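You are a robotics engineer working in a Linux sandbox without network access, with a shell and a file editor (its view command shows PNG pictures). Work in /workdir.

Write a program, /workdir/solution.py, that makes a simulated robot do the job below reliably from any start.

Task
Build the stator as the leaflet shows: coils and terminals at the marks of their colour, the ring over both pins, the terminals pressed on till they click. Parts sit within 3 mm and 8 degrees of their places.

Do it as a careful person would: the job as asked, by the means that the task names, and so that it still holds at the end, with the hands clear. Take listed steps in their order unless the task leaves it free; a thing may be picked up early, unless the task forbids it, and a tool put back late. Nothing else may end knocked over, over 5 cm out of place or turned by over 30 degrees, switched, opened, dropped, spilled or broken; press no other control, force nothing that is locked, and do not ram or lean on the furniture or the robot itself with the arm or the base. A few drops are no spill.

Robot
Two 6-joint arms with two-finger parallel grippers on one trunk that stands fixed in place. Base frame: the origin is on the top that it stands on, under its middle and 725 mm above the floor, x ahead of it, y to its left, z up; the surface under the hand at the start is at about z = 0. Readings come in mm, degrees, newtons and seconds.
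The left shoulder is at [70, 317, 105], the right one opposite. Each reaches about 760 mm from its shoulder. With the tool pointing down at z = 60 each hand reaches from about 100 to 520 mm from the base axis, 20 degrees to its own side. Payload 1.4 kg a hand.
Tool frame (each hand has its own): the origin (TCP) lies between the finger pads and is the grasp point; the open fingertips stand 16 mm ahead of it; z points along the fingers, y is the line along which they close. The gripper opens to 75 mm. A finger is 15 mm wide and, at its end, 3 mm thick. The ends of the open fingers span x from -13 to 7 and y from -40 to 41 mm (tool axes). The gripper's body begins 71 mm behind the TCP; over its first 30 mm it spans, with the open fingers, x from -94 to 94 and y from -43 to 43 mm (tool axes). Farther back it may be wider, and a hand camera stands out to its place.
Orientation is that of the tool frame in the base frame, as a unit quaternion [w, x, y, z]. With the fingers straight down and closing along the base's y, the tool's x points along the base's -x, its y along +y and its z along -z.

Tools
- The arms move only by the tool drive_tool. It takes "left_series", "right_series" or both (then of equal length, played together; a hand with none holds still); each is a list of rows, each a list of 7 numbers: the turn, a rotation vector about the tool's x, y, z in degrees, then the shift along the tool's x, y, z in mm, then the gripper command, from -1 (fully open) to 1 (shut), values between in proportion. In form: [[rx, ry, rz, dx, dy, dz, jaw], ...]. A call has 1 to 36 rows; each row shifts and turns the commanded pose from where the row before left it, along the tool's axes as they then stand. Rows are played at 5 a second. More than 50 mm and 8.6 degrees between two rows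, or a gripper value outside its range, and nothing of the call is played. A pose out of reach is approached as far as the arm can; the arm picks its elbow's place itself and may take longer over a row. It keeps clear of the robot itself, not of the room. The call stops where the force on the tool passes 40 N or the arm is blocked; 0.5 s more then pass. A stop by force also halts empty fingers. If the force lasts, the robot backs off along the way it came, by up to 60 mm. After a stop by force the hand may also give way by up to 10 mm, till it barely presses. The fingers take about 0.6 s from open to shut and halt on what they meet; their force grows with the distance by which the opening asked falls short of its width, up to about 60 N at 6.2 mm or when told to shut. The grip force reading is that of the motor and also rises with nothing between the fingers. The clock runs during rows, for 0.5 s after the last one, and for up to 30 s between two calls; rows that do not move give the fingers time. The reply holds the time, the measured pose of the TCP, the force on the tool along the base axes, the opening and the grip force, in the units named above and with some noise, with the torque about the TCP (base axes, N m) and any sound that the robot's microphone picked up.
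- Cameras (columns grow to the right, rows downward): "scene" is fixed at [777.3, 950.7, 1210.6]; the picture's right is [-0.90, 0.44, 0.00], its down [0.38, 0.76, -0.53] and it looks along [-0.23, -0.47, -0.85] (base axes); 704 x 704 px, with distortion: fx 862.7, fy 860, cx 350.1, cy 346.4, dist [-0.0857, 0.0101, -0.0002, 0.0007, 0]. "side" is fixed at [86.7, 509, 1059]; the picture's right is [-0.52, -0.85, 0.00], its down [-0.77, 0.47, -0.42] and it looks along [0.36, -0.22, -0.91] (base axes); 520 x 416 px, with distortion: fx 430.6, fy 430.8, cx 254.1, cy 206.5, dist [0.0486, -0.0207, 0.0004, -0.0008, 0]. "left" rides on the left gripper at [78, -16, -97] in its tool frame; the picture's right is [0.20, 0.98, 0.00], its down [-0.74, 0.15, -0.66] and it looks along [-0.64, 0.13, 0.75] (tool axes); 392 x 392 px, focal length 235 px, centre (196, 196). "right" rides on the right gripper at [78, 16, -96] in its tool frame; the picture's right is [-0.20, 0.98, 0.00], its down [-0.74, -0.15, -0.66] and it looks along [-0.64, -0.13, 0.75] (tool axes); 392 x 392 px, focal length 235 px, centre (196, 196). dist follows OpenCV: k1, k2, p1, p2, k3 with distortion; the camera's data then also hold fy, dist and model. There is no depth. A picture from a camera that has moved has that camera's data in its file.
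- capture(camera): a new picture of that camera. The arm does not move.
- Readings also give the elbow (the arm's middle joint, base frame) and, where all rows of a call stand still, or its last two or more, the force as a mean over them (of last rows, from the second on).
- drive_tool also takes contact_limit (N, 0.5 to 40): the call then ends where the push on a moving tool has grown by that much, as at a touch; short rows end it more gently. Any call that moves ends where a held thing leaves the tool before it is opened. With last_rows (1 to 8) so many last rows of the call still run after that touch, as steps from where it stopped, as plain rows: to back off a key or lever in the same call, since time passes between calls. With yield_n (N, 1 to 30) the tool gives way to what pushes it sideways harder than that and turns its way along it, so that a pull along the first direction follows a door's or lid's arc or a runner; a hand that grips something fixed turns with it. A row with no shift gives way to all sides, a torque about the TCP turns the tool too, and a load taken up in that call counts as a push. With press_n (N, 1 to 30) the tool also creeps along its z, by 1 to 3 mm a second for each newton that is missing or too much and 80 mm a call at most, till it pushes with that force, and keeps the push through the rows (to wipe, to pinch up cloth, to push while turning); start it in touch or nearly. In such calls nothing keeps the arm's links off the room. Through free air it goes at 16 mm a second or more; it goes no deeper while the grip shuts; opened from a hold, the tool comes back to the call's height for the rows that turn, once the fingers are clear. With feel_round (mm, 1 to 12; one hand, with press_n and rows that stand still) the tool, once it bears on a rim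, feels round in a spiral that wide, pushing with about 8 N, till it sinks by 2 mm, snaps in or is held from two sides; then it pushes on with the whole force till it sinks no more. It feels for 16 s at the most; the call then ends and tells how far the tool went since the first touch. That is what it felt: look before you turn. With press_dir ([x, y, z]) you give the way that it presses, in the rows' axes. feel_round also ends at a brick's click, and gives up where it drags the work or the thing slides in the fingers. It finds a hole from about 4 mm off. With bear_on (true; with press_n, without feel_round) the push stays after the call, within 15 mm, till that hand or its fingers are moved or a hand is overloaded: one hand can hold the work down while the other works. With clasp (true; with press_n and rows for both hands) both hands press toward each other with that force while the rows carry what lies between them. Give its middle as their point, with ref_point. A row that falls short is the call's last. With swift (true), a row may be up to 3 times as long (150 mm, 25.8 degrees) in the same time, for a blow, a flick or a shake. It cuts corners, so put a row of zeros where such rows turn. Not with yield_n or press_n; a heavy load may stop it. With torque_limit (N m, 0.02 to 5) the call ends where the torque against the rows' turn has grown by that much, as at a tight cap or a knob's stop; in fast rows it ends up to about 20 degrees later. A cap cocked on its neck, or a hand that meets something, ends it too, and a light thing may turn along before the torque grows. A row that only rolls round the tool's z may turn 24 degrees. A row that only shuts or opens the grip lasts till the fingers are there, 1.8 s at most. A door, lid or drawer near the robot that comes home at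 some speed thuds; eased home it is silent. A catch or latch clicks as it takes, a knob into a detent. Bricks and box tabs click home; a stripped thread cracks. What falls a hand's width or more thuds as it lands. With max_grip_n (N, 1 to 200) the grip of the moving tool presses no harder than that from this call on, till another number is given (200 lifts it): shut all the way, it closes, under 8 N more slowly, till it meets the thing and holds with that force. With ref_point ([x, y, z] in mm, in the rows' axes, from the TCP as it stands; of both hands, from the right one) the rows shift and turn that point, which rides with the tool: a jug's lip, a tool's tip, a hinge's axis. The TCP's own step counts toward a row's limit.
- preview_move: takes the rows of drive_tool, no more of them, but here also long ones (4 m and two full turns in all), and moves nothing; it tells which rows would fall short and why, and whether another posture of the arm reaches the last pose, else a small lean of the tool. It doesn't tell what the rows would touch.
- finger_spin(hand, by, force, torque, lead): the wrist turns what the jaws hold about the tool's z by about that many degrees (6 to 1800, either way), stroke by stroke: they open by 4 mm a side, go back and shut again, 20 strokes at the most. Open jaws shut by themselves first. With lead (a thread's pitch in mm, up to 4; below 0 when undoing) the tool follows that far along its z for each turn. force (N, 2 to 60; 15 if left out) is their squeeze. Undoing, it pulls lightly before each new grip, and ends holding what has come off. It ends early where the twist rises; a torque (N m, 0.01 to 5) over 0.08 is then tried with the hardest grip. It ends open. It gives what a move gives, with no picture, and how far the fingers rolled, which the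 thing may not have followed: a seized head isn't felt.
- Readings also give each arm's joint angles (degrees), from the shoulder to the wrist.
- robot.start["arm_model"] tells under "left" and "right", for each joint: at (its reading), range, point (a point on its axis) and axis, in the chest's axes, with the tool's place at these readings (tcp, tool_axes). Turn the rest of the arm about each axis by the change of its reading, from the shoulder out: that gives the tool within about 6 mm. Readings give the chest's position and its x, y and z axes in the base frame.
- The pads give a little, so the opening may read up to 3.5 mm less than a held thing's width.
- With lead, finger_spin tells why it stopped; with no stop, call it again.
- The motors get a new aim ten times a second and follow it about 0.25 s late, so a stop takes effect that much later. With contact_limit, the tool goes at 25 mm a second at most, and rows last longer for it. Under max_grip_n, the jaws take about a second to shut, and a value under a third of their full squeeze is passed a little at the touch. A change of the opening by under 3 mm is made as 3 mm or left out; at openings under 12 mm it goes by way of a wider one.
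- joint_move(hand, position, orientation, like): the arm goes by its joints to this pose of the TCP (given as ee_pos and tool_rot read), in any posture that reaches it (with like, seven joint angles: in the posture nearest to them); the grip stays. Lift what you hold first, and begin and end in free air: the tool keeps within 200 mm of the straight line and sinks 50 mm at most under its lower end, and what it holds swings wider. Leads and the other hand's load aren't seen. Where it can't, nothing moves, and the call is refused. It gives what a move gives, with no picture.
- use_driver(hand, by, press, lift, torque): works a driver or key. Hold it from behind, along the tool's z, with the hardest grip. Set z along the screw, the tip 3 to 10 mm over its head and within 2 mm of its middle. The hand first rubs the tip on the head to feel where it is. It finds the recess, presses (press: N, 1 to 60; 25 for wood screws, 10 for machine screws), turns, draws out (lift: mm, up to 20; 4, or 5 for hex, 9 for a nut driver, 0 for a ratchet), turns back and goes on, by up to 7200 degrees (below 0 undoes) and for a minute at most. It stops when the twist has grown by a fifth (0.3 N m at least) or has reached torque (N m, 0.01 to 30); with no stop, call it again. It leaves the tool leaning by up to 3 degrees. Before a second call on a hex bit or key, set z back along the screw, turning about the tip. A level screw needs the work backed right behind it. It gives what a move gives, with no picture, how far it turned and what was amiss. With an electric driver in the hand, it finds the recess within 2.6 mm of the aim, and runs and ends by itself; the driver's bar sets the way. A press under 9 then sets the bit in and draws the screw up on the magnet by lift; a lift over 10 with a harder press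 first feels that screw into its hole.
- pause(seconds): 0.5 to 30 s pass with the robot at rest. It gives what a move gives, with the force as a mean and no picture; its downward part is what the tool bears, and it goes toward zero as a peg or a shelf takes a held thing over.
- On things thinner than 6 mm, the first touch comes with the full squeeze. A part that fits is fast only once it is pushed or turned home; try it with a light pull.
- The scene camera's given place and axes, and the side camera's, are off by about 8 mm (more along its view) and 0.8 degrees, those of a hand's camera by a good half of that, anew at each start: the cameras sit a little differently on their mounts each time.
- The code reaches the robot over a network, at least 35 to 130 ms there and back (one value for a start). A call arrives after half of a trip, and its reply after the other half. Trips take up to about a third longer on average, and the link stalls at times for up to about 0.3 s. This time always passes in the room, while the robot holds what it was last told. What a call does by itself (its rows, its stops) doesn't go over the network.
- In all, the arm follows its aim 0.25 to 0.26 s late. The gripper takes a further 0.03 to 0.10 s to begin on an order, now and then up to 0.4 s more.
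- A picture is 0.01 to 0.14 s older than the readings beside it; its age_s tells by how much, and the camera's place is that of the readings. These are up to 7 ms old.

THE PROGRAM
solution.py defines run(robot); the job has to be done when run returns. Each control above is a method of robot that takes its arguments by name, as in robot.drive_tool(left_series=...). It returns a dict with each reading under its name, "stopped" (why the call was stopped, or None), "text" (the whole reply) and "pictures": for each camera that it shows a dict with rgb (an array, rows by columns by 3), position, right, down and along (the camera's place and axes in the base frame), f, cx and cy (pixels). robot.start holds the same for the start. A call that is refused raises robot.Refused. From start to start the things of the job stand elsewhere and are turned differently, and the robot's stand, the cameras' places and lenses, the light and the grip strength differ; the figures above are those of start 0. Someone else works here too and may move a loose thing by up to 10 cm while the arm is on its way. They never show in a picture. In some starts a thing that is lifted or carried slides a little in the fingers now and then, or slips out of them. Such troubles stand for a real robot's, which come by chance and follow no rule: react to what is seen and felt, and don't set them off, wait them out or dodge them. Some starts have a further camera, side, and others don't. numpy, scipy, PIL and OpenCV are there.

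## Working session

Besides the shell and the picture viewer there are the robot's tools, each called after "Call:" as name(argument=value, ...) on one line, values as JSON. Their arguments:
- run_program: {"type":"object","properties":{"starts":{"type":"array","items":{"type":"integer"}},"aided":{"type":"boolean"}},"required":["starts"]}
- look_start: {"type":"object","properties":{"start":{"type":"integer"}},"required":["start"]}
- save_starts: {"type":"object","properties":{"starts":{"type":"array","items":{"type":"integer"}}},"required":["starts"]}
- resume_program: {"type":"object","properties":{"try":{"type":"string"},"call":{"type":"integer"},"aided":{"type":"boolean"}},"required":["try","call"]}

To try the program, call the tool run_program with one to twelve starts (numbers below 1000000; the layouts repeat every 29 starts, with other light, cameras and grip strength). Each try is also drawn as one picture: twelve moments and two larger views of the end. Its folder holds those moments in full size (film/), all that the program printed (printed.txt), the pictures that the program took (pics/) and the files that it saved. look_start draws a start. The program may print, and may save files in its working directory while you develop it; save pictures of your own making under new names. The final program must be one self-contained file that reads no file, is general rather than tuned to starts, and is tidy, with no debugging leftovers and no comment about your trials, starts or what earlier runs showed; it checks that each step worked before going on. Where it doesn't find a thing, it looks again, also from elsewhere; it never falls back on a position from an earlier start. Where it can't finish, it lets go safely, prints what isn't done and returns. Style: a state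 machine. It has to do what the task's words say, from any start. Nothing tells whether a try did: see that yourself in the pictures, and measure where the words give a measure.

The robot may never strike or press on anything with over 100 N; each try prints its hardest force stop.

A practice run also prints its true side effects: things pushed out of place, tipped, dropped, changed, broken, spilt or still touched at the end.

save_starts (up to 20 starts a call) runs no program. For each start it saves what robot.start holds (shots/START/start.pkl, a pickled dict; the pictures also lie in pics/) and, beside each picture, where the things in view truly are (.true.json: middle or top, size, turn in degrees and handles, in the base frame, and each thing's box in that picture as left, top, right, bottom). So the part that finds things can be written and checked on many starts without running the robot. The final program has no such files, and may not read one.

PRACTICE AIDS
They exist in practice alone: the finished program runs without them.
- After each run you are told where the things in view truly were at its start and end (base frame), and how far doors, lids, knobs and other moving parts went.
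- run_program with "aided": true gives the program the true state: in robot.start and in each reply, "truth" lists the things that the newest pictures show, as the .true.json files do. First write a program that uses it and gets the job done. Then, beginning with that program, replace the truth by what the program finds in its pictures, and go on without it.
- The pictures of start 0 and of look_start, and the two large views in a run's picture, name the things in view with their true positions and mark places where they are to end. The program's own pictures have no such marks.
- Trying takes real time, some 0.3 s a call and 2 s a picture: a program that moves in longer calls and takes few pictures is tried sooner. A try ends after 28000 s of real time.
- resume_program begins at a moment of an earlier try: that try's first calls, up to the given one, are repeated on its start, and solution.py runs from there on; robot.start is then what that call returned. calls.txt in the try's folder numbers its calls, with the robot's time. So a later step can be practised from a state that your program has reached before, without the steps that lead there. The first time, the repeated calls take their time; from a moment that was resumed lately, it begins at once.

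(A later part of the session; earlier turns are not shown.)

```bash
cd /workdir; cat src/f_arm.py src/g_finding.py
```

```text
# ---------------------------------------------------------------------------------------------- the arm

# What makes the camera lie elsewhere than it is read: the joints' offsets, their sag per N m, the camera's seat.
USUAL_ERRORS = np.array([0, 0, 0, 0, 0, 0, 0, 0.05, 0.14, 0.95, 0.4, 0, 0, 0, 0, 0, 0, 0.0])
ERROR_SPREAD = np.array([0.3, 2, 2, 2, 2, 2, 0.01, 0.06, 0.08, 0.3, 0.3, 0.01, 5, 5, 5, 0.4, 0.4, 0.4])


class Arm:
    """One arm with its camera. It is driven by joint angles as the motors read them, and learns where these truly lead."""

    def __init__(self, robot, side):
        self.robot, self.side = robot, side
        self.base = np.array([60, 300.0 if side == "left" else -300.0, 105])
        self.reply = robot.start
        self.aim = self.joints
        self.jaw = -1.0
        self.mount = inverse(tool_pose(self.base, self.joints)) @ stated_pose(robot.start["pictures"][side])
        self.eye = self.mount
        self.errors = USUAL_ERRORS
        self.sightings, self.barred = [], []
        self.clicks = 0
        self.adrift = False

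    def read(self, name):
        return np.array(self.reply[f"{self.side}_{name}"], float)

    @property
    def joints(self):
        pose = shift(self.read("ee_pos"))
        pose[:3, :3] = Rotation.from_quat(np.roll(self.read("tool_rot"), -1)).as_matrix()
        return solve_joints(self.base, pose)

    @property
    def width(self):
        return float(self.read("width"))

    @property
    def span(self):
        """The opening for which the fingers need room in the rows to come."""
        return max(self.width, 37.6 * (1 - self.jaw))

    @property
    def pose(self):
        return self.hand_pose(self.joints)

    def camera_pose(self, joints, errors=None, torques=None):
        errors = self.errors if errors is None else errors
        torques = gravity_torques(self.base, joints) if torques is None else torques
        return tool_pose(self.base, joints + errors[:6] + errors[6:12] * torques) @ nudge(self.mount, errors[12:])

    def hand_pose(self, joints):
        return self.camera_pose(joints) @ inverse(self.eye)

    def joints_for(self, poses):
        true = solve_joints(self.base, poses @ self.eye @ inverse(nudge(self.mount, self.errors[12:])))
        return true - self.errors[:6] - self.errors[6:12] * gravity_torques(self.base, true - self.errors[:6])

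    def look(self):
        picture = self.robot.capture(camera=self.side)["pictures"][self.side]
        view = View(picture)
        view.joints, view.width = solve_joints(self.base, view.pose @ inverse(self.mount)), self.width
        return self.placed(view)

    def placed(self, view):
        """A view of this arm's camera, placed by what is known now."""
        view.pose = self.camera_pose(view.joints)
        view.hand = view.pose @ inverse(self.eye)
        view.bodies = [(finger_shape(round(view.width)), view.hand), (gripper_shape(), view.hand)]
        return view

    def calibrate(self, housing):
        """Fits the errors and the level housing's pose to the sightings, which are (joints, housing as the camera saw it)."""
        joints, seen = map(np.array, zip(*self.sightings))
        torques = gravity_torques(self.base, joints)
        rim = shift(RIM * Z)

        def moved(values):
            return nudge(housing, np.array([*values[18:20], 0, 0, 0, values[20]]))

        def misses(values):
            gaps = inverse(moved(values) @ rim) @ self.camera_pose(joints, values[:18], torques) @ seen @ rim
            turns = Rotation.from_matrix(gaps[:, :3, :3]).as_rotvec(degrees=True)
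            return np.r_[gaps[:, :3, 3].ravel() / 0.5, turns.ravel() / 0.25, (values[:18] - USUAL_ERRORS) / ERROR_SPREAD]

        values = least_squares(misses, np.r_[self.errors, 0, 0, 0], loss="soft_l1", f_scale=2, x_scale="jac", max_nfev=30).x
        self.errors = values[:18]
        return moved(values)

    def calibrate_fingers(self, views):
        """Finds the fingers in the camera's pictures."""
        shots = [(view.among([]), finger_shape(round(view.width, 1))) for view in views]
        span = np.arange(-14, 14.1, 1.5)
        offsets = grid(span, span, span[::2]).reshape(-1, 3) @ self.mount[:3, :3].T
        scores = 0
        for view, shape in shots:
            view.pose, view.bodies = self.mount, [(gripper_shape(), shift(14 * Z))]
            points, _, normals, materials, _ = visible_edges(view, shape, np.eye(4))
            outline = np.flatnonzero((materials == NOTHING).any(1))[::4]
            outward = (normals * np.where(materials[:, :1] == DARK, 1, -1))[outline]
            light = cv2.GaussianBlur(np.log(view.rgb.max(-1) + 20), (0, 0), 2)
            slope = sample(np.dstack(np.gradient(light)[::-1]), view.project(points[outline] + offsets[:, None]))
            scores = scores + np.clip((slope * outward).sum(-1), -0.03, 0.08).mean(1)
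        fingers, share, _ = fit_pose(shots, shift(offsets[scores.argmax()]), [5, 5, 5, 0.4, 0.4, 0.4], (4, 3, 2, 1.5), np.eye(4))
        self.eye = inverse(fingers) @ self.mount
        return share

    def drive(self, path, mm=40, **options):
        """Plays a path of joint angles, in rows of at most mm. Returns why it stopped early, or None."""
        aims = [self.aim]
        for goal in path:
            line = tool_pose(self.base, np.linspace(aims[-1], goal, 9))
            steps = np.array([difference(b, a) for a, b in zip(line, line[1:])])
            count = int(8 * max(norm(steps[:, :3], axis=1).max() / mm, norm(steps[:, 3:], axis=1).max() / 8.2)) + 1
            aims += list(np.linspace(aims[-1], goal, count + 1)[1:])
        for first in range(0, len(aims) - 1, 36):
            stopped = self.play(np.array(aims[first:first + 37]), options)
            if stopped:
                return stopped
        return None

    def play(self, aims, options):
        """Plays one call's rows from the first aim on, unless the robot would keep its arm from one of them."""
        poses = tool_pose(self.base, aims)
        rows = [[*rotation_vector(move).tolist(), *move[:3, 3].tolist(), self.jaw] for move in inverse(poses[:-1]) @ poses[1:]]
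        series = {f"{self.side}_series": rows}
        short = np.ptp(aims, axis=0).max() > 3 and re.search(r"fall short: row (\d+)", self.robot.preview_move(**series)["text"])
        if short:
            self.barred.append(aims[int(short[1])])
            return "a posture is barred"
        self.reply = self.robot.drive_tool(**series, **options)
        lines = self.reply["text"].splitlines()
        self.clicks += any("snap" in line or "click" in line for line in lines if line.startswith("heard"))
        stopped = self.reply["stopped"] or next((line for line in lines if "out of reach" in line), None)
        self.aim = aims[-1]
        if stopped or "press_n" in options:
            self.aim, self.adrift = self.joints, True
        if stopped and "row's line" in stopped:
            line = np.linspace(aims[:-1], aims[1:], 20).reshape(-1, 6)
            self.aim = line[norm(tool_pose(self.base, line)[:, :3, 3] - self.read("ee_pos"), axis=1).argmin()]
        return stopped

    def anchor(self):
        """Rows go on from the robot's own aim. Where that isn't known exactly, a move to the spot sets it anew."""
        if self.adrift:
            pose = tool_pose(self.base, self.aim)
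            with suppress(self.robot.Refused):
                self.reply = self.robot.joint_move(hand=self.side, position=pose[:3, 3].tolist(), like=self.read("joint angles").tolist(),
                                                   orientation=np.roll(Rotation.from_matrix(pose[:3, :3]).as_quat(), 1).tolist())
                self.adrift = False

    def open_to(self, width):
        """Sets the opening for the rows to come."""
        self.jaw = float(np.clip(1 - width / 37.6, -1, 1))

    def grip(self, width):
        self.open_to(width)
        self.drive([self.aim] * 4)


def shaken(joints, rows=8):
    """A path that trembles about joint angles less and less, which frees the joints from their friction."""
    return [joints + np.array([1, 1, -1, 1, -1, 1]) * (1 - row / rows) * (-1) ** row for row in range(rows + 1)]
# ---------------------------------------------------------------------------------------------- finding things


def top_view(view, image, z, low, high, cell):
    """An image of a view as it would look from straight above, if all in it lay at the height z."""
    plane = grid(np.arange(low[0], high[0], cell), np.arange(low[1], high[1], cell))
    return sample(image, view.project(np.dstack([plane, np.full(plane.shape[:2], z)])))


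def find_housing(view, low=(-100, -750), high=(800, 750), cell=2):
    """Seeks the twelve marks on their white rim. Returns a score and the pose, which may be half a turn off."""
    image = top_view(view, view.rgb, RIM, low, high, cell)
    red, green, blue = np.moveaxis(image, -1, 0)
    value, least = image.max(-1) + 20, image.min(-1)
    tints = np.dstack([red - np.maximum(green, blue), np.minimum(red, green) - blue, 1.3 * (blue - np.maximum(red, green))])
    tints = 127 * (tints / value[..., None] + 1)
    marks = cv2.GaussianBlur(ramp(tints - cv2.medianBlur(np.uint8(tints.clip(0, 255)), 15), 0, 25), (0, 0), 1.2)
    white = ramp(least / value, 0.55, 0.7) * ramp(least / np.percentile(view.rgb.max(-1), 70), 0.7, 0.9)
    white = cv2.GaussianBlur(np.float32(white), (0, 0), 1)
    border = 80 // cell

    def around(layer, radius, angle):
        x, y = border + (polar(radius, angle)[:2] / cell).round().astype(int)
        return layer[y:y + layer.shape[0] - 2 * border, x:x + layer.shape[1] - 2 * border]

    best = 0, np.eye(4)
    for yaw in range(0, 30, 3):
        gaps = [around(white, 71.5, yaw + 30 * slot + 15) for slot in range(12)]
        seen = [around(marks, 74.4, yaw + 30 * slot) * (gaps[slot] + gaps[slot - 1])[..., None] / 2 for slot in range(12)]
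        for first in range(6):
            scores = sum(seen[(first + slot) % 12][..., slot_colour(slot)] for slot in range(12))
            if scores.max() > best[0]:
                cells = np.array(np.unravel_index(scores.argmax(), scores.shape)[::-1]) + border
                best = scores.max(), shift([*(low + cell * cells), 0]) @ turn((yaw + 30 * first) * Z)
    return best


def find_leaflet(views, housing):
    """Seeks the outline of the leaflet, which faces the housing from beyond it. Returns a score and the pose."""
    corners = np.array([[0, -208, 0], [0, 208, 0], [-150, 208, 260], [-150, -208, 260]])
    outline = [(np.linspace(a, b, 9)[1:-1], 8 * (c - b) / norm(c - b))
               for a, b, c in zip(corners, np.roll(corners, -1, 0), np.roll(corners, -2, 0))]
    sides = [np.vstack([points + side * inward for points, inward in outline]) for side in (1, -1)]
    offsets = grid(np.arange(-330, -100, 6), np.arange(-200, 201, 6), [0]).reshape(-1, 1, 3)
    lights = []
    for view in views:
        paper = np.log(view.rgb[..., 0] + 20) * ramp(view.rgb.min(-1) / (view.rgb.max(-1) + 1), 0.3, 0.5)
        lights.append(np.dstack([cv2.GaussianBlur(paper, (0, 0), 1), view.uncovered()]))
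    best = 0, np.eye(4)
    for yaw in range(0, 360, 2):
        frame = shift(housing[:3, 3]) @ turn(yaw * Z)
        if frame[:3, 0] @ housing[:3, 3] < 0.3 * norm(housing[:3, 3]):
            scores = 0
            for view, light in zip(views, lights):
                inside, outside = (sample(light, view.project(apply(frame, points + offsets))) for points in sides)
                scores += ((np.clip(inside[..., 0] - outside[..., 0], -0.1, 0.3) - 0.08) * inside[..., 1] * outside[..., 1]).sum(1)
            if scores.max() > best[0]:
                best = scores.max(), frame @ shift(offsets[scores.argmax(), 0])
    return best


@dataclass(eq=False)
class Part:
    kind: str
    colour: int
    pose: np.ndarray
    detail: float = 0.0
    quality: float = 0.0
    sure: bool = False
    placed: bool = False
    clicked: bool = False
    failures: int = 0

    @property
    def shape(self):
        return ring_shape() if self.kind == "ring" else {"coil": coil_shape, "terminal": terminal_shape}[self.kind](self.colour)

    @property
    def place(self):
        return self.pose[:3, 3]

    def __str__(self):
        return "ring" if self.kind == "ring" else f"{COLOURS[self.colour]} {self.kind}"


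# The directions in a part's own axes that can point up when it rests, the usual ones first.
RESTS = {"coil": ([Z], [X, -X, [0.26, 0.97, 0], [0.26, -0.97, 0], [-0.83, 0.55, 0], [-0.83, -0.55, 0], -Z]),
         "terminal": ([X, Z], []), "ring": ([Z], [])}

# How many mm of a part's edges must be found to trust its kind and pose.
SURE_LENGTHS = {"coil": 45, "terminal": 28, "ring": 100}


def resting(shape, up, place, yaws, support=0.0):
    """The poses, one for each yaw, of a shape that rests at a place with a direction of its own pointing up."""
    up = np.array(up) / norm(up)
    tip = turn(180 * X if up[2] < -0.99 else angle_between(up, Z) * np.cross(up, Z) / max(norm(np.cross(up, Z)), 1e-9))
    return shift([*place[:2], support - (shape.corners @ up).min()]) @ spin(2, np.array(yaws, float)) @ tip


def refined(view, part, sigma=(6, 6, 5, 3, 3, 12), reaches=(4, 2.5, 1.5)):
    """The part as the view's edges place it, with a quality of zero if the view doesn't bear it out."""
    pose, share, length = fit_pose([(view, part.shape)], part.pose, sigma, reaches)
    agreement = colour_agreement(view, part.shape, pose)
    sound = share > 0.25 and agreement > 0.4 and length > 25 * view.scale(pose[:3, 3])
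    detail, quality = view.scale(pose[:3, 3]), sound * length * share * agreement
    return replace(part, pose=pose, detail=detail, quality=quality, sure=quality > SURE_LENGTHS[part.kind] * max(detail, 0.7))


def tipped(view, part):
    """The part, tipped and turned step by step until its picture fits best; it may lean on something."""
    pose, turns = part.pose, np.vstack([np.zeros(6), np.eye(6)[3:], -np.eye(6)[3:]])
    for step in (20, 20, 12, 12, 6):
        pose = match(view, part.shape, [nudge(pose, step * way) for way in turns], 6)[0][1]
    return refined(view, replace(part, pose=pose), (6, 6, 8, 10, 10, 12), (6, 4, 4, 2.5, 2.5, 1.5))


def grounded(view, part):
    """A part that seems about as high as the top is taken to rest on it, which tells its range better than its size does."""
    lowest = apply(part.pose, part.shape.corners)[:, 2].min()
    if lowest > (3 if part.kind == "coil" else 7) or part.kind == "coil" and part.detail > 1.2:
        return part
    pose = part.pose
    if part.kind != "coil":
        up = pose[2, :3] * ([0, 0, 1] if abs(pose[2, 2]) > 0.7 else [1, 1, 0])
        axis = np.cross(pose[:3, :3] @ up / norm(up), Z)
        pose = nudge(pose, np.r_[0, 0, 0, np.degrees(axis)])
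    ray = part.place - view.pose[:3, 3]
    pose = shift(-ray / ray[2] * apply(pose, part.shape.corners)[:, 2].min()) @ pose
    found = refined(view, replace(part, pose=pose), (3, 3, 0.1, 0.3, 0.3, 5), (2.5, 1.5))
    return found if found.quality > 0.5 * part.quality else part


def identify(view, colour, pixel):
    """The coil or terminal that best explains the colour at a pixel, or None."""
    found = []
    behind = view.pose[2, 3] + view.free_range(np.array([pixel]))[0] * view.rays(pixel)[2]
    supports = [0] if behind < 5 else [support for support in (10, FLOOR, RIM, COIL_TOP, RING_TOP) if abs(support - behind) < 30]
    for support, rarity, kind in itertools.product(supports, (0, 1), ("terminal", "coil")):
        shape = Part(kind, colour, None).shape
        for up in RESTS[kind][rarity]:
            lift = support or 2 * (kind == "coil")
            height = resting(shape, up, (0, 0), [0], lift)[0, 2, 3]
            yaws = [0] if kind == "terminal" and up[2] else range(0, 360, 15)
            poses = resting(shape, up, view.at_height(pixel, height), yaws, lift)
            matches = match(view, shape, poses, 0.6 * shape.radius)
            other = next((item for item in matches if norm(rotation_vector(item[1] @ inverse(matches[0][1]))) > 100), None)
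            found += [(item[0] * (1 - 0.1 * rarity), Part(kind, colour, item[1])) for item in (matches[0], other) if item]
    found.sort(key=lambda item: -item[0])
    coils, terminals = ([part for score, part in found if part.kind == kind and score > 60] for kind in ("coil", "terminal"))
    best = max((refined(view, part) for part in coils[:5] + terminals[:2]), key=lambda part: part.quality, default=None)
    if coils and not best.sure and view.scale(coils[0].place) > 0.8:
        best = max([best, *(tipped(view, part) for part in coils[:6])], key=lambda part: part.quality)
    return best if best and best.quality else None


def colour_spots(view):
    """The patches of part colours that no known body explains, as (colour, pixel), the largest first."""
    spots = []
    for colour in COLOURS:
        mask = np.uint8((view.likeness[..., colour] > 0.5) * view.uncovered((colour, COPPER, DARK, BRASS)))
        count, labels = cv2.connectedComponents(cv2.dilate(mask, np.ones((5, 5))))
        for label in range(1, count):
            pixels = np.argwhere((labels == label) & (mask > 0))[:, ::-1]
            place = view.at_height(pixels.mean(0), 20)
            area = len(pixels) / view.scale(place) ** 2
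            if len(pixels) > 12 and 50 < area < 3000 and norm(place - view.pose[:3, 3]) < 600:
                spots.append((area, colour, pixels.mean(0)))
    return [spot[1:] for spot in sorted(spots, key=lambda spot: -spot[0])]


def identify_ring(view, spots):
    """The ring, if two of the spots are discs on it, or None."""
    found = []
    for (first, a), (second, b) in itertools.combinations(spots, 2):
        discs = [polar(51, POSTS[colour]) for colour in (first, second)]
        a, b = view.at_height([a, b], 12) * [1, 1, 0]
        if first != second and abs(norm(b - a) - norm(discs[1] - discs[0])) < 7:
            pose = shift((a + b) / 2) @ turn((bearing(b - a) - bearing(discs[1] - discs[0])) * Z) @ shift(-(discs[0] + discs[1]) / 2)
            score, pose = match(view, ring_shape(), [nudge(pose, np.array([0, 0, 0, 0, 0, yaw])) for yaw in (-4, 0, 4)], 10)[0]
            if score > 900:
                found.append(refined(view, Part("ring", RED, pose), (6, 6, 4, 2, 2, 6), (6, 4, 2.5, 1.5)))
    best = max(found, key=lambda part: part.quality, default=None)
    return best if best and best.sure else None
```

```bash
cd /workdir; cat src/h_world.py src/i_planning.py
```

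```text
# ---------------------------------------------------------------------------------------------- the bench

MAP_LOW, MAP_HIGH = np.array([-400, -1152]), np.array([1008, 1152])
GROUND_CELL, HEIGHT_CELL = 8, 2


class World:
    """What is known of the bench: housing, leaflet, parts, the idle arm, and where the top is bare."""

    def __init__(self):
        self.housing = self.leaflet = self.stand = None
        self.parts, self.lost = [], []
        self.idle_arm = []
        cells = grid(*(np.arange(low, high, GROUND_CELL) + GROUND_CELL / 2 for low, high in zip(MAP_LOW, MAP_HIGH)))
        self.cells = np.dstack([cells, np.zeros(cells.shape[:2])])
        self.seen, self.green, self.blue, self.detail = np.zeros((4, *cells.shape[:2]), np.float32)

    def bodies(self, *but):
        fixed = [(housing_shape(), self.housing), (pins_shape(), self.housing), (leaflet_shape(6), self.leaflet)]
        return [body for body in fixed if body[1] is not None] + [(part.shape, part.pose) for part in self.parts if part not in but]

    def loose(self, kind, colour=None):
        return [part for part in self.parts if part.kind == kind and not part.placed and colour in (None, part.colour)]

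    def observe(self, view, focus=None, held=None):
        """Brings the loose parts and the map of the top up to date. The part in focus is judged afresh in any case."""
        for part in [part for part in self.parts if not part.placed and part is not held]:
            own, scale = view.among(self.bodies(part)), view.scale(part.place)
            shown = own.shows(apply(part.pose, part.shape.edges[::8, 0]), 4).mean()
            if part is focus or (scale > max(0.6, 0.8 * part.detail) and shown > 0.8):
                self.update(part, self.track(own, part, part is focus or scale > 1.2 * part.detail))
        tried = []
        while True:
            own = view.among(self.bodies())
            spots = colour_spots(own.among([(labels_shape(), self.housing)]))
            found = None if tried or any(part.kind == "ring" for part in self.parts) else identify_ring(own, spots)
            spots = [spot for spot in spots if all(norm(spot[1] - pixel) > 6 for pixel in tried)]
            if not found and spots:
                tried.append(spots[0][1])
                found = identify(own, *spots[0])
            if found:
                self.add(grounded(own, found))
            elif not spots:
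                break
        self.map_ground(own)
        self.parts = [part for part in self.parts if part.sure or self.on_top(part.place)]

    @staticmethod
    def track(view, part, afresh):
        poses = [nudge(part.pose, np.array([0, 0, 0, 0, 0, yaw])) for yaw in (0, -8, 8)]
        found = [refined(view, replace(part, pose=match(view, part.shape, poses, 12)[0][1]))]
        if (afresh or not found[0].sure) and part.kind != "ring" and view.inside(view.project(part.place)):
            other = identify(view, part.colour, view.project(part.place))
            found += [other] if other and other.quality > 1.1 * found[0].quality else []
        return grounded(view, found[-1]) if found[-1].quality else None

    def update(self, part, found):
        if found:
            part.kind, part.pose, part.detail, part.quality, part.sure = found.kind, found.pose, found.detail, found.quality, found.sure
        else:
            self.lose(part)

    def lose(self, part):
        self.parts.remove(part)
        if part.sure:
            self.lost.append(part.place)

    def add(self, found):
        """Takes in a part, unless a better sighting stands in its place."""
        rivals = [part for part in self.parts if part.shape.distance(apply(inverse(part.pose) @ found.pose, found.shape.middles)).min() < 0
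                  or found.shape.distance(apply(inverse(found.pose) @ part.pose, part.shape.middles)).min() < 0]
        if -12 < found.place[2] < 120 and all(not part.placed and part.quality < found.quality for part in rivals):
            self.parts = [part for part in self.parts if part not in rivals] + [found]

    def map_ground(self, view):
        looks = sample(np.dstack([view.likeness[..., TABLE], view.likeness[..., BLUE], view.uncovered()]), view.project(self.cells))
        offsets = self.cells - view.pose[:3, 3]
        detail = looks[..., 2] * view.focal[0] * np.sqrt(abs(offsets[..., 2]) / norm(offsets, axis=-1) ** 3)
        self.detail = np.maximum(self.detail, detail)
        self.seen += detail ** 3
        self.green += detail ** 3 * looks[..., 0]
        self.blue += detail ** 3 * looks[..., 1]

    def ground_heights(self):
        """Trays and plates count as low steps; a blue bin, and wide stretches not yet seen, as high ones."""
        def patches(mask):
            return cv2.morphologyEx(np.uint8(mask & (self.seen > 0.01)), cv2.MORPH_OPEN, np.ones((4, 4)), borderValue=0)

        clutter = patches(self.green < 0.3 * self.seen)
        tall = cv2.dilate(patches(self.blue > 0.5 * self.seen), np.ones((5, 5)))
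        unseen = cv2.morphologyEx(np.uint8(self.seen <= 0.01), cv2.MORPH_OPEN, np.ones((15, 15)))
        return np.max([12 * clutter, 80 * tall, 60 * unseen], 0).astype(np.float32)

    def bare(self):
        return cv2.medianBlur(np.uint8((self.seen > 0.01) & (self.green > 0.5 * self.seen)), 3)

    def on_top(self, place):
        """Whether a place lies within the outline of what was seen of the top."""
        bare = np.float32(self.cells[self.bare() > 0, :2])
        return len(bare) > 2 and cv2.pointPolygonTest(cv2.convexHull(bare), place[:2].tolist(), False) >= 0


class Obstacles:
    """The heights of all that stands on the bench, grown sideways by three margins."""

    MARGINS = (2, 8, 16)

    def __init__(self, world, *but):
        heights = cv2.resize(world.ground_heights(), None, None, *[GROUND_CELL / HEIGHT_CELL] * 2, cv2.INTER_NEAREST)
        blocks = [apply(pose, corners) for shape, pose in world.bodies(*but) if pose is not world.leaflet for corners, _ in shape.blocks]
        blocks += [apply(world.housing, box(-100, 100, -100, 100, 0, 10)), apply(world.housing, box(-82, 82, -82, 82, 0, FLOOR))]
        blocks += [cylinder(53, 0, 47), cylinder(40, 0, 110), cylinder(28, 0, 900), *world.idle_arm]
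        if world.leaflet is None:
            ahead = shift(world.housing[:3, 3]) @ turn(bearing(world.housing[:3, 3] - world.stand) * Z)
            blocks += [apply(ahead, box(90, 600, -600, 600, 0, 280))]
        else:
            blocks += [apply(world.leaflet, box(-200, 10 - 0.58 * z, -218, 218, 0, z + 20)) for z in range(0, 270, 20)]
        for corners in sorted(map(np.array, blocks), key=lambda corners: corners[:, 2].max()):
            outline = cv2.convexHull(np.int32(16 * ((corners[:, :2] - MAP_LOW) / HEIGHT_CELL - 0.5)))
            x, y, columns, rows = cv2.boundingRect(outline // 16)
            window = heights[max(y, 0):max(y + rows + 1, 0), max(x, 0):max(x + columns + 1, 0)]
            if window.size:
                layer = cv2.fillConvexPoly(np.zeros_like(window), outline - [16 * max(x, 0), 16 * max(y, 0)], corners[:, 2].max(), shift=4)
                np.maximum(window, layer, out=window)
        self.maps = [heights] + [cv2.dilate(heights, cv2.getStructuringElement(cv2.MORPH_ELLIPSE, (margin + 1,) * 2))
                                 for margin in self.MARGINS]

    def depth(self, poses, points, level):
        """For each pose, how deep its points dip into the heights at worst; below zero they are clear."""
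        world = np.float32(poses[..., :3, :3]) @ np.float32(points.T) + np.float32(poses[..., :3, 3:])
        columns, rows = (((world[..., k, :] - MAP_LOW[k]) / HEIGHT_CELL).astype(int).clip(0, size - 1)
                         for k, size in enumerate(self.maps[level].shape[::-1]))
        return (self.maps[level][rows, columns] - world[..., 2, :]).max(-1)
# ---------------------------------------------------------------------------------------------- planning


def skin(corners, spacing):
    """Points along the edges of a block."""
    return Shape([(corners, DARK)], spacing).edges[:, 0]


def tube(start, end, radius):
    start, end = np.array(start, float), np.array(end, float)
    across = np.linalg.svd([end - start])[2][1:]
    rim = np.array([polar(radius, angle)[:2] for angle in range(0, 360, 45)]) @ across
    return (np.linspace(start, end, int(norm(end - start) / 22) + 2)[:, None] + rim).reshape(-1, 3)


@lru_cache(None)
def tip_points(width):
    return np.vstack([skin(corners, 3) for corners, _ in finger_shape(width).blocks[::3]])


@lru_cache(None)
def hand_points(width):
    """The hand without its fingertips, with the camera on its stalk on either side."""
    fins = [skin(corners, 10) for index, (corners, _) in enumerate(finger_shape(width).blocks) if index % 3]
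    heels = [skin(box(-92, 8, side * width / 2, side * (width / 2 + 25), -70, -60), 14) for side in (-1, 1)]
    return np.vstack([*fins, *heels, skin(box(-96, 14, -46, 46, -101, -64), 14), tube([-44, 0, -100], [-44, 0, -190], 34),
                      tube([-10, 0, -135], [70, 0, -105], 14), tube([78, -30, -100], [78, 30, -100], 17)])


LINK_POINTS = {2: tube([0, 0, 0], [245, 0, 60], 40), 3: tube([0, 0, 20], [0, 0, -95], 40)}
OWN_BODY = ((0, [0, 0, -105], [10, 0, 0], 48), (1, [0, 0, 0], [0, 0, 264], 42), (2, [0, 0, 30], [170, 0, 55], 36))


def self_depth(arm, joints, points):
    """How deep points of the hand dip into the arm's own foot, upper arm and forearm; barred postures count as such too."""
    links, hand, depths = link_poses(arm.base, joints), arm.hand_pose(joints), []
    for link, start, end, radius in OWN_BODY:
        poses, axis = shift(-np.array(start)) @ inverse(links[link]) @ hand, np.subtract(end, start)
        local = points @ np.swapaxes(poses[..., :3, :3], -1, -2) + poses[..., None, :3, 3]
        along = np.clip(local @ axis / (axis @ axis), 0, 1)
        depths.append(radius - norm(local - along[..., None] * axis, axis=-1).min(-1))
    return np.max(depths + [20 - 4 * norm((joints - barred) * [1, 1, 1, 0.5, 0.5, 0.3], axis=-1) for barred in arm.barred], 0)


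def arm_depth(arm, obstacles, joints, width, level):
    """How deep the arm without its fingertips dips into the obstacles, or into itself."""
    links, points = link_poses(arm.base, joints), hand_points(round(width))
    depths = [obstacles.depth(links[link], own, 3) + 10 for link, own in LINK_POINTS.items()]
    depths += [obstacles.depth(arm.hand_pose(joints), points, level) + 3 * level, self_depth(arm, joints, points[::3]) + 2 * level - 3]
    return np.max(depths, 0)


def front_points(width, load):
    return np.vstack([tip_points(round(width))[::3], *([] if load is None else [load])])


def travel_depths(arm, obstacles, joints, width, load):
    """How deep the arm and the points of its load dip into each of the margins that are kept in travel, along the last axis."""
    hand, links, front, rest = arm.hand_pose(joints), link_poses(arm.base, joints), front_points(width, load), hand_points(round(width))
    depths = [obstacles.depth(hand, points, level) + 14 for points in (front, rest) for level in (1, 2, 3)]
    depths += [obstacles.depth(links[link], own, 3) + 14 for link, own in LINK_POINTS.items()]
    return np.stack([*depths, self_depth(arm, joints, np.vstack([front, rest[::3]])) + 22], -1)


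def flying_height(arm, joints, width, load):
    upward = arm.hand_pose(joints)[..., 2, :]
    return (upward[..., :3] @ front_points(width, load).T).min(-1) + upward[..., 3]


# A height that clears even the parts that aren't known, and the shoulder, elbow and wrist angles of some high postures.
CRUISE = 68
FOLDS = np.array([[-14, 106, 84], [4, 88, 84], [-15, 85, 70], [-10, 60, 80]])


def plan_path(arm, obstacles, goal, width, load, leeway):
    """A path of joint angles to the goal that is as clear as its ends but for the leeway, or None."""
    start = arm.aim
    ends = np.array([start, goal])
    end_depths, end_heights = travel_depths(arm, obstacles, ends, width, load).clip(0), flying_height(arm, ends, width, load)
    end_places = arm.hand_pose(ends)[:, None, :2, 3]

    @lru_cache(None)
    def clear(a, b):
        line = np.linspace(stops[a], stops[b], int(abs(stops[b] - stops[a]) @ [0.7, 0.7, 0.7, 0.5, 0.5, 0.2]) + 2)
        slopes = end_heights[:, None] + 0.5 * norm(arm.hand_pose(line)[:, :2, 3] - end_places, axis=-1) - 5
        return ((flying_height(arm, line, width, load) > slopes.min(0).clip(None, CRUISE)).all()
                and (travel_depths(arm, obstacles, line, width, load) < np.maximum(end_depths[0] * (a == 0), end_depths[1] * (b == 1)) + leeway).all())

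    def lifted(joints):
        straight = [arm.joints_for(raised(arm.hand_pose(joints), height)) for height in (25, 55, 90)]
        return straight + [joints - [0, *lift, 0, 0] for lift in ([4, 2, 0], [10, 4, -4], [18, 8, -5])]

    stops = [start, goal, *lifted(start), *lifted(goal)]
    stops += [np.array([end[0], *fold, 0, roll]) for end in (start, goal) for fold in FOLDS for roll in (end[5], (start[5] + goal[5]) / 2)]
    stops = stops[:2] + [joints for joints in stops[2:] if slack(joints) > 1]
    queue, done = [(0, 0, [0])], set()
    while queue:
        _, length, path = heapq.heappop(queue)
        last = path[-1]
        if last not in done and (last == 0 or clear(path[-2], last)):
            if last == 1:
                return [stops[index] for index in path[1:]]
            done.add(last)
            for index in set(range(len(stops))) - done:
                step, rest = (norm((stops[index] - stops[other]) * [1, 1, 1, 1, 1, 0.5]) for other in (last, 1))
                heapq.heappush(queue, (length + step + 3 + rest, length + step + 3, path + [index]))
    return None


@dataclass(eq=False)
class Grasp:
    """The hand's pose in a part's frame, the part's width there, and what speaks against it."""
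    pose: np.ndarray
    width: float
    cost: float
    final: bool

    @property
    def opening(self):
        return round(self.width + 14)


def pinches(point, closing, towards, leans, depth, width, cost=0.0, final=()):
    """Grasps that shut along closing on a point, depth from the fingertips; they point at towards, leaned about closing."""
    grasps = []
    for lean, flip in itertools.product(leans, (1, -1)):
        pose = shift(point)
        along = apply(turn(lean * np.array(closing)), towards)
        pose[:3, :3] = np.transpose([np.cross(flip * np.array(closing), along), flip * np.array(closing), along])
        grasps.append(Grasp(pose @ shift([-0.6, 0, depth - 16]), width, cost, lean in final))
    return grasps


@lru_cache(None)
def grasps_of(kind):
    if kind == "terminal":
        return (pinches([0, 0, 0.5], Y, -Z, (0, 12), 4.5, 15, final=(0, 12))
                + pinches([0, 0, 0.5], Y, -Z, (45, 50, 55, 65, 75, 90, 105, 115, 125, 135), 3.5, 15)
                + pinches([0, 0, 0], Z, -X, (0,), 4, 28, 2))
    if kind == "ring":
        return [grasp for angle in range(-240, 91, 15) if not 30 < angle % 360 < 150
                for grasp in pinches(polar(51, angle, 6.5), polar(1, angle), -Z, (0, -15, 15, -28, 28, -40, 40), 4, 22,
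                                     abs(angle + 75) / 40, (0, -15, 15) if abs(angle + 75) < 50 else ())]
    around = range(-180, 180, 15)
    return (pinches([-5.2, 0, 21.5], X, -Z, range(-60, 61, 10), 5, 18.6, final=(-10, 0, 10))
            + pinches([3.1, 0, 20.5], Y, -Z, range(-40, 41, 10), 5, 28.8, 1.5)
            + pinches([0, 0, 4], X, -Z, [lean for lean in around if 40 < abs(lean) < 140], 5, 35, 1)
            + pinches([9, 0, 4], Y, -Z, [lean for lean in around if 40 < abs(lean) < 140], 5, 32.6, 1)
            + pinches([-5.2, 0, -21.5], X, Z, range(-45, 46, 15), 4, 18.6, 1))


HOVER = 32


def grasp_costs(arm, obstacles, poses, grasps, spare=14):
    """What it costs to have each grasp on a part in each pose, with the fingers spare mm wider; infinite where it can't be."""
    hands = poses[:, None] @ np.array([grasp.pose for grasp in grasps])
    leans = np.degrees(np.arccos(np.clip(-hands[..., 2, 2], -1, 1)))
    costs = (leans / 35) ** 2 + [grasp.cost for grasp in grasps]
    costs[(leans > 80) | (abs(hands[..., 2, 1]) > 0.35)] = np.inf
    some = np.isfinite(costs)
    joints, room = np.zeros((*costs.shape, 6)), np.zeros(costs.shape)
    joints[some] = arm.joints_for(hands[some])
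    room[some] = np.minimum(slack(joints[some]), slack(arm.joints_for(raised(hands[some], HOVER))) + 1)
    costs += np.where(room > 3, ramp(room, 10, 3), np.inf)
    widths = np.array([round(grasp.width + spare) for grasp in grasps])
    for width in set(widths):
        some = np.isfinite(costs) & (widths == width)
        if some.any():
            tips = [obstacles.depth(hands[some], tip_points(width), level) for level in (0, 1, 2)]
            rest = [arm_depth(arm, obstacles, joints[some], width, level) for level in (1, 2)]
            costs[some] += np.where((tips[0] > 1) | (rest[0] > 0), np.inf, 2 * (tips[1] > 1) + 0.5 * (tips[2] > 1) + 3 * (rest[1] > 0))
    return costs


@dataclass
class Move:
    """Take a part with a grasp, the hand at a pose, and bring it to the goal of that index, or else to a stop on the way."""
    grasp: Grasp
    hand: np.ndarray
    pose: np.ndarray
    goal: int
    cost: float


def free_spots(world, arm, obstacles, part, count=6):
    """Bare places within easy reach where a part can be set down, spread over the bench."""
    reach = norm(world.cells[..., :2] - arm.base[:2], axis=-1)
    swing = np.degrees(np.arctan2(*(world.cells[..., k] - arm.base[k] for k in (1, 0))))
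    standing = cv2.resize(obstacles.maps[0], reach.shape[::-1], interpolation=cv2.INTER_AREA) > 1
    room = GROUND_CELL * cv2.distanceTransform(world.bare() & ~standing, cv2.DIST_L2, 5) - (80 if part.kind == "ring" else 26)
    merit = np.minimum(room, 70) - abs(reach - 320) / 5 - norm(world.cells - world.housing[:3, 3], axis=-1) / 12
    merit[(room < 10) | (reach < 200) | (reach > 480) | (abs(swing) > 125)] = -np.inf
    spots = []
    while len(spots) < count and np.isfinite(merit.max()):
        spots.append(world.cells.reshape(-1, 3)[merit.argmax()])
        merit[norm(world.cells - spots[-1], axis=-1) < 70] = -np.inf
    return spots


def plan_move(world, arm, part, goals, detours=True, favourite=None):
    """The first move of the cheapest way, with two stops at most, to bring a part to one of the goal poses; or None."""
    obstacles, grasps = Obstacles(world, part), grasps_of(part.kind)
    alike = part.pose @ spin(2, np.arange(0, 360, 10.0) if part.kind == "terminal" else np.zeros(1))
    starts = grasp_costs(arm, obstacles, alike, grasps)
    hands = alike[:, None] @ np.array([grasp.pose for grasp in grasps])
    starts += np.arccos(np.clip(hands[..., :3, 0] @ arm.pose[:3, 0], -1, 1)) / 20
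    start = starts.min(0) - [1.5 * (grasp is favourite) for grasp in grasps]
    ends = grasp_costs(arm, obstacles, goals, grasps, 5) + [0 if grasp.final else np.inf for grasp in grasps]
    goal, grasp = np.unravel_index((start + ends).argmin(), ends.shape)
    pose, cost = goals[goal], start[grasp] + ends[goal, grasp]
    spots = free_spots(world, arm, obstacles, part) if detours and cost > 5 and np.isfinite(start.min()) else []
    if spots:
        ups = {"coil": [Z, *([] if part.pose[2, 2] > 0.9 else [part.pose[2, :3], X])], "terminal": [[0.16, 0, 1], X], "ring": [Z]}[part.kind]
        stops = np.array([[resting(part.shape, up, spot, range(0, 360, 20)) for spot in spots] for up in ups])
        leaving = grasp_costs(arm, obstacles, stops.reshape(-1, 4, 4), grasps) + 2
        taking = leaving.reshape(*stops.shape[:3], -1).copy()
        if part.kind == "terminal":
            taking[0] = taking[0].min(1, keepdims=True)
        taking = taking.reshape(leaving.shape)
        onward = (taking + ends.min(0)).min(1)
        onward = np.minimum(onward, (taking + (leaving + onward[:, None]).min(0)).min(1))
        totals = start + leaving + onward[:, None]
        if totals.min() < cost:
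            stop, grasp = np.unravel_index(totals.argmin(), totals.shape)
            goal, pose, cost = None, stops.reshape(-1, 4, 4)[stop], totals.min()
    return Move(grasps[grasp], hands[starts[:, grasp].argmin(), grasp], pose, goal, cost) if np.isfinite(cost) else None


def plan_rest(world, arm, part, grasp):
    """A move that sets the held part down on a bare place, or None."""
    obstacles = Obstacles(world, part)
    ups = [up for group in RESTS[part.kind] for up in group] + [part.pose[2, :3] * [1, 1, 0]] * (part.kind == "terminal")
    stops = [resting(part.shape, up, spot, range(0, 360, 20)) for spot in free_spots(world, arm, obstacles, part) for up in ups if norm(up) > 0.5]
    if stops:
        stops = np.vstack(stops)
        costs = grasp_costs(arm, obstacles, stops, [grasp], 6)[:, 0] + 2 * (1 - stops[:, 2, 2])
        if np.isfinite(costs.min()):
            return Move(grasp, None, stops[costs.argmin()], None, costs.min())
    return None


RAKES = np.array([turn(-lean * Y) @ turn(roll * Z) @ FLIP @ shift([-0.6, 0, -16]) for lean in range(10, 63, 4) for roll in range(-90, 91, 30)])


def plan_drag(world, arm, part):
    """The hand's pose behind a far part, and the stroke with which the shut fingertips rake it nearer; or None."""
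    obstacles, others = Obstacles(world), Obstacles(world, part)
    outward = bearing(part.place - arm.base)
    strokes = []
    for swerve in (0, -15, 15, -30, 30, -50, 50):
        steps = [polar(-length, outward + swerve) for length in range(20, 121 if part.kind == "ring" else 71, 10)]
        depths = others.depth(np.array([shift(step) @ part.pose for step in steps]), part.shape.edges[::6, 0], 2)
        strokes += steps[:np.argmax(np.r_[depths, 99] > 5)]
    if not strokes:
        return None
    stroke = min(strokes, key=lambda step: norm((part.place + step - arm.base)[:2]))
    away = -stroke / norm(stroke)
    crest = part.place * [1, 1, 0] - 40 * (part.kind == "ring") * away
    beyond = np.repeat(np.arange(4, 41, 3), len(RAKES))
    hands = np.vstack([shift(crest + step * away) @ turn(outward * Z) @ RAKES for step in np.unique(beyond)])
    hands[:, 2, 3] += obstacles.depth(hands, tip_points(0), 1).clip(2)
    tips = (hands @ [0.6, 0, 16, 1])[:, 2]
    joints = arm.joints_for(np.array([shift(step) @ hands for step in (HOVER * Z, 0 * Z, stroke / 2, stroke)]))
    keep = (slack(joints).min(0) > 1.5) & (tips < apply(part.pose, part.shape.middles)[:, 2].min() + 10)
    if keep.any():
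        keep[keep] = (arm_depth(arm, obstacles, joints[1, keep], 0, 1) < 0) & (arm_depth(arm, others, joints[2:, keep], 0, 1).max(0) < 0)
    costs = np.where(keep, tips + abs(beyond - 26) / 12 + 6 * (1 + hands[:, 2, 2]), np.inf)
    return (hands[costs.argmin()], stroke) if keep.any() else None


def slot_pose(slot, lift=0.0):
    """A coil's pose in the housing's frame."""
    return turn(30 * slot * Z) @ shift([52.6, 0, FLOOR + 25.5 + lift])


def post_pose(colour, lift=0.0):
    """A terminal's pose in the ring's frame."""
    return shift(polar(51, POSTS[colour], POST_TOP - COIL_TOP + 2 + lift))


def idle_blocks(arm):
    links = link_poses(arm.base, arm.aim)
    parts = [apply(links[link], tube(start, end, radius)) for link, start, end, radius in OWN_BODY]
    return parts + [apply(links[link], points) for link, points in LINK_POINTS.items()] + [apply(arm.hand_pose(arm.aim), hand_points(40))]
```

```bash
cd /workdir; cat dev/rp.py dev/pv.py dev/st.py dev/lg dev/ed.py dev/S.py dev/rec.py; ls runs | tail -20
```

```text
"""replay: job=at(run,call) runs the present code on the recorded replies, from the last snapshot before call"""
from viz import *
import S,pickle,glob,sys,re,os
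from logs import sheet
from t2 import views
class Stop(BaseException): pass
class Fake:
    def __init__(s,L,i,end): s.L,s.i,s.end,s.start=L,i,end,L[0][2]
    Refused=type('R',(Exception,),{})
    def __getattr__(s,n):
        if n.startswith('_'): raise AttributeError(n)
        def g(**kw):
            if s.i>=s.end or s.i+1>=len(s.L): raise Stop
            s.i+=1;assert s.L[s.i][0]==n,(s.i,n,s.L[s.i][0]);return s.L[s.i][2]
        return g
def folder(run): return glob.glob(f'/workdir/runs/{run}*')[0]
_R={}
def rec(run):
    if run not in _R: _R[run]=pickle.load(open(folder(run)+'/rec.pkl','rb'))
    return _R[run]
def show(*a): print(*['%.2f'%x if isinstance(x,(float,np.floating)) else np.array2string(x,precision=1) if isinstance(x,np.ndarray) and x.size<7 else x for x in a])
def at(run,call,verbose=False,first=None):
    L=rec(run);snaps=sorted((int(m[1]),m[2]!='choose',m[2],f) for f in glob.glob(folder(run)+'/snap_*_*.pkl') for m in [re.search(r'snap_(\d+)_(\w+)\.pkl',f)] if int(m[1])<=(call if first is None else first))
    S.note=show if verbose else lambda *a:None
    if snaps:
        i,_,st,f=snaps[-1];job=pickle.load(open(f,'rb'));r=Fake(L,i,call)
        for o in [job]+job.arms: o.robot=r
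        st=getattr(job,st)
    else: job=S.Job(Fake(L,0,call));st=None
    try: job.run(st)
    except Stop: pass
    return job
def pcall(run,p): return [i for i,x in enumerate(rec(run)) if x[0]=='capture'][p-1]
def atp(run,p,after=True,**k):
    """job just after (or before) picture p was dealt with, and the view"""
    job=at(run,pcall(run,p)-(not after),**k);return job,views(job.arm,rec(run)[:pcall(run,p)+1])[p]
def parts(job):
    for p in job.world.parts: print('%-16s'%p,p.place.round(1),p.pose[2,:3].round(2),round(bearing(p.pose[:3,0])),'q%.0f d%.2f'%(p.quality,p.detail),'placed'*p.placed,p.failures or '')
def ov(job,v,s=2): return overlay(v,[(p.shape,p.pose) for p in job.world.parts]+[(housing_shape(),job.world.housing)],s)
def save(ims,cols=None,s=1):
    if os.path.exists('/workdir/v/a.png'): os.remove('/workdir/v/a.png')
    sheet(ims,cols or len(ims),'/workdir/v/a.png',s)
def path_of(run,call):
    job=at(run,call-1);arm=job.arm;L=rec(run);rows=np.array(L[call][1][arm.side+'_series']);P=[tool_pose(arm.base,arm.aim)]
    for r in rows: P.append(P[-1]@shift(r[3:6])@turn(r[:3]))
    return job,solve_joints(arm.base,np.array(P))
def show_path(run,c,world=None):
    job,J=path_of(run,c);arm=job.arm;ob=Obstacles(world or job.world);r=rec(run)[c][2]
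    print(c,r.get('stopped'),r[arm.side+'_ee_pos'],r[arm.side+'_joint angles'])
    for j in J:
        h=arm.hand_pose(j);w=round(arm.span)
        print(j.round(),h[:3,3].round(),h[:3,2].round(1),'tips',[round(float(ob.depth(h,tip_points(w),l))) for l in range(3)],'hand',[round(float(ob.depth(h,hand_points(w),l))) for l in range(4)],np.round(travel_depth(arm,ob,j,w)))
    return job
"""pv.py run i j k ... [scale] : sheet of captures"""
import sys,pickle,glob
from logs import sheet
def caps(run):
    L=pickle.load(open(glob.glob(f'/workdir/runs/{run}*/rec.pkl')[0],'rb'))
    return [list(r['pictures'].values())[0] for n,k,r in L if n=='capture']
if __name__=='__main__':
    C=caps(sys.argv[1]);ix=[]
    for a in sys.argv[3:]:
        ix+=list(range(int(a.split('-')[0]),min(len(C),int(a.split('-')[-1])+1)))
    s=float(sys.argv[2]);sheet([C[i-1]['rgb'] for i in ix],max(1,int(1600/392/s)),'/workdir/v/a.png',s,ix)
"""st.py RUN : short account of each start"""
import sys,glob,re
for d in sorted(glob.glob(f'/workdir/runs/{sys.argv[1]}*')) if len(sys.argv)==2 else [x for a in sys.argv[1:] for x in glob.glob(f'/workdir/runs/{a}*')]:
    try: T=open(d+'/log.txt').read()
    except OSError: continue
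    L=T.splitlines();c=lambda k:sum(k in l for l in L)
    print('==',d.split('/')[-1],L[-1][:70],'| fetch',c('STATE fetch'),'set_down',c('STATE set_down'),'drag',c('raked'),'felt',c('] felt'),'surveys',c('] survey'),'push',c('STATE push_home'),'barred',c('barred'))
    for l in L:
        if re.search(r'PRINT|Error|passed its limit|blocked|out of reach',l): print('  ',l[:150].replace('PRINT ','').replace('STOPPED ',''))
#!/bin/bash
# lg RUN from to [exclude]
awk -F'[][ ]' -v a=$2 -v b=$3 '$2>=a && $2<=b' /workdir/runs/$1*/log.txt | grep -v -E "${4:-settle|lower|STATE fetch|] housing}" | sed 's/stopped in row/row/; s/: the force on the tool changed by as much as was asked; the commanded pose now l[ie]*//' | cut -c1-170
def sub(f,*pairs):
    import glob
    p=glob.glob('/workdir/src/'+f+'_*.py')[0];s=open(p).read()
    for a,b in zip(pairs[::2],pairs[1::2]):
        if isinstance(a,tuple):
            i=s.index(a[0]);j=s.index(a[1],i) if a[1] else len(s);s=s[:i]+b+s[j:]
        else:
            assert s.count(a)==1,(f,s.count(a),a);s=s.replace(a,b)
    open(p,'w').write(s)
import glob as _g
for _f in sorted(_g.glob('/workdir/src/*.py')): exec(compile(open(_f).read(),_f,'exec'))
np.set_printoptions(suppress=True,precision=2,linewidth=200)
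def note(*a): pass
import pickle,time,traceback,sys
class Rec:
    """records every call"""
    def __init__(s,robot): s._r=robot;s.start=robot.start;s.Refused=robot.Refused;s.log=[('start',{},robot.start)]
    def __getattr__(s,n):
        f=getattr(s._r,n)
        def g(**kw):
            r=f(**kw);s.log.append((n,kw,r if n!='preview_move' else {'text':r['text']}));return r
        return g
    def save(s): pickle.dump(s.log,open('rec.pkl','wb'))
def extra(r): return [l for l in r['text'].split('\n') if not l.startswith(('time_s','left_','right_','chest')) and 'joints allow' not in l]
009_start3
010_start3
011_start3
012_start0
013_start0
014_start0
015_start0
016_start0
017_start21
018_start0
018_start3
019_start3
020_start0
020_start1
020_start3
020_start7
021_start0
021_start1
021_start3
021_start7
```

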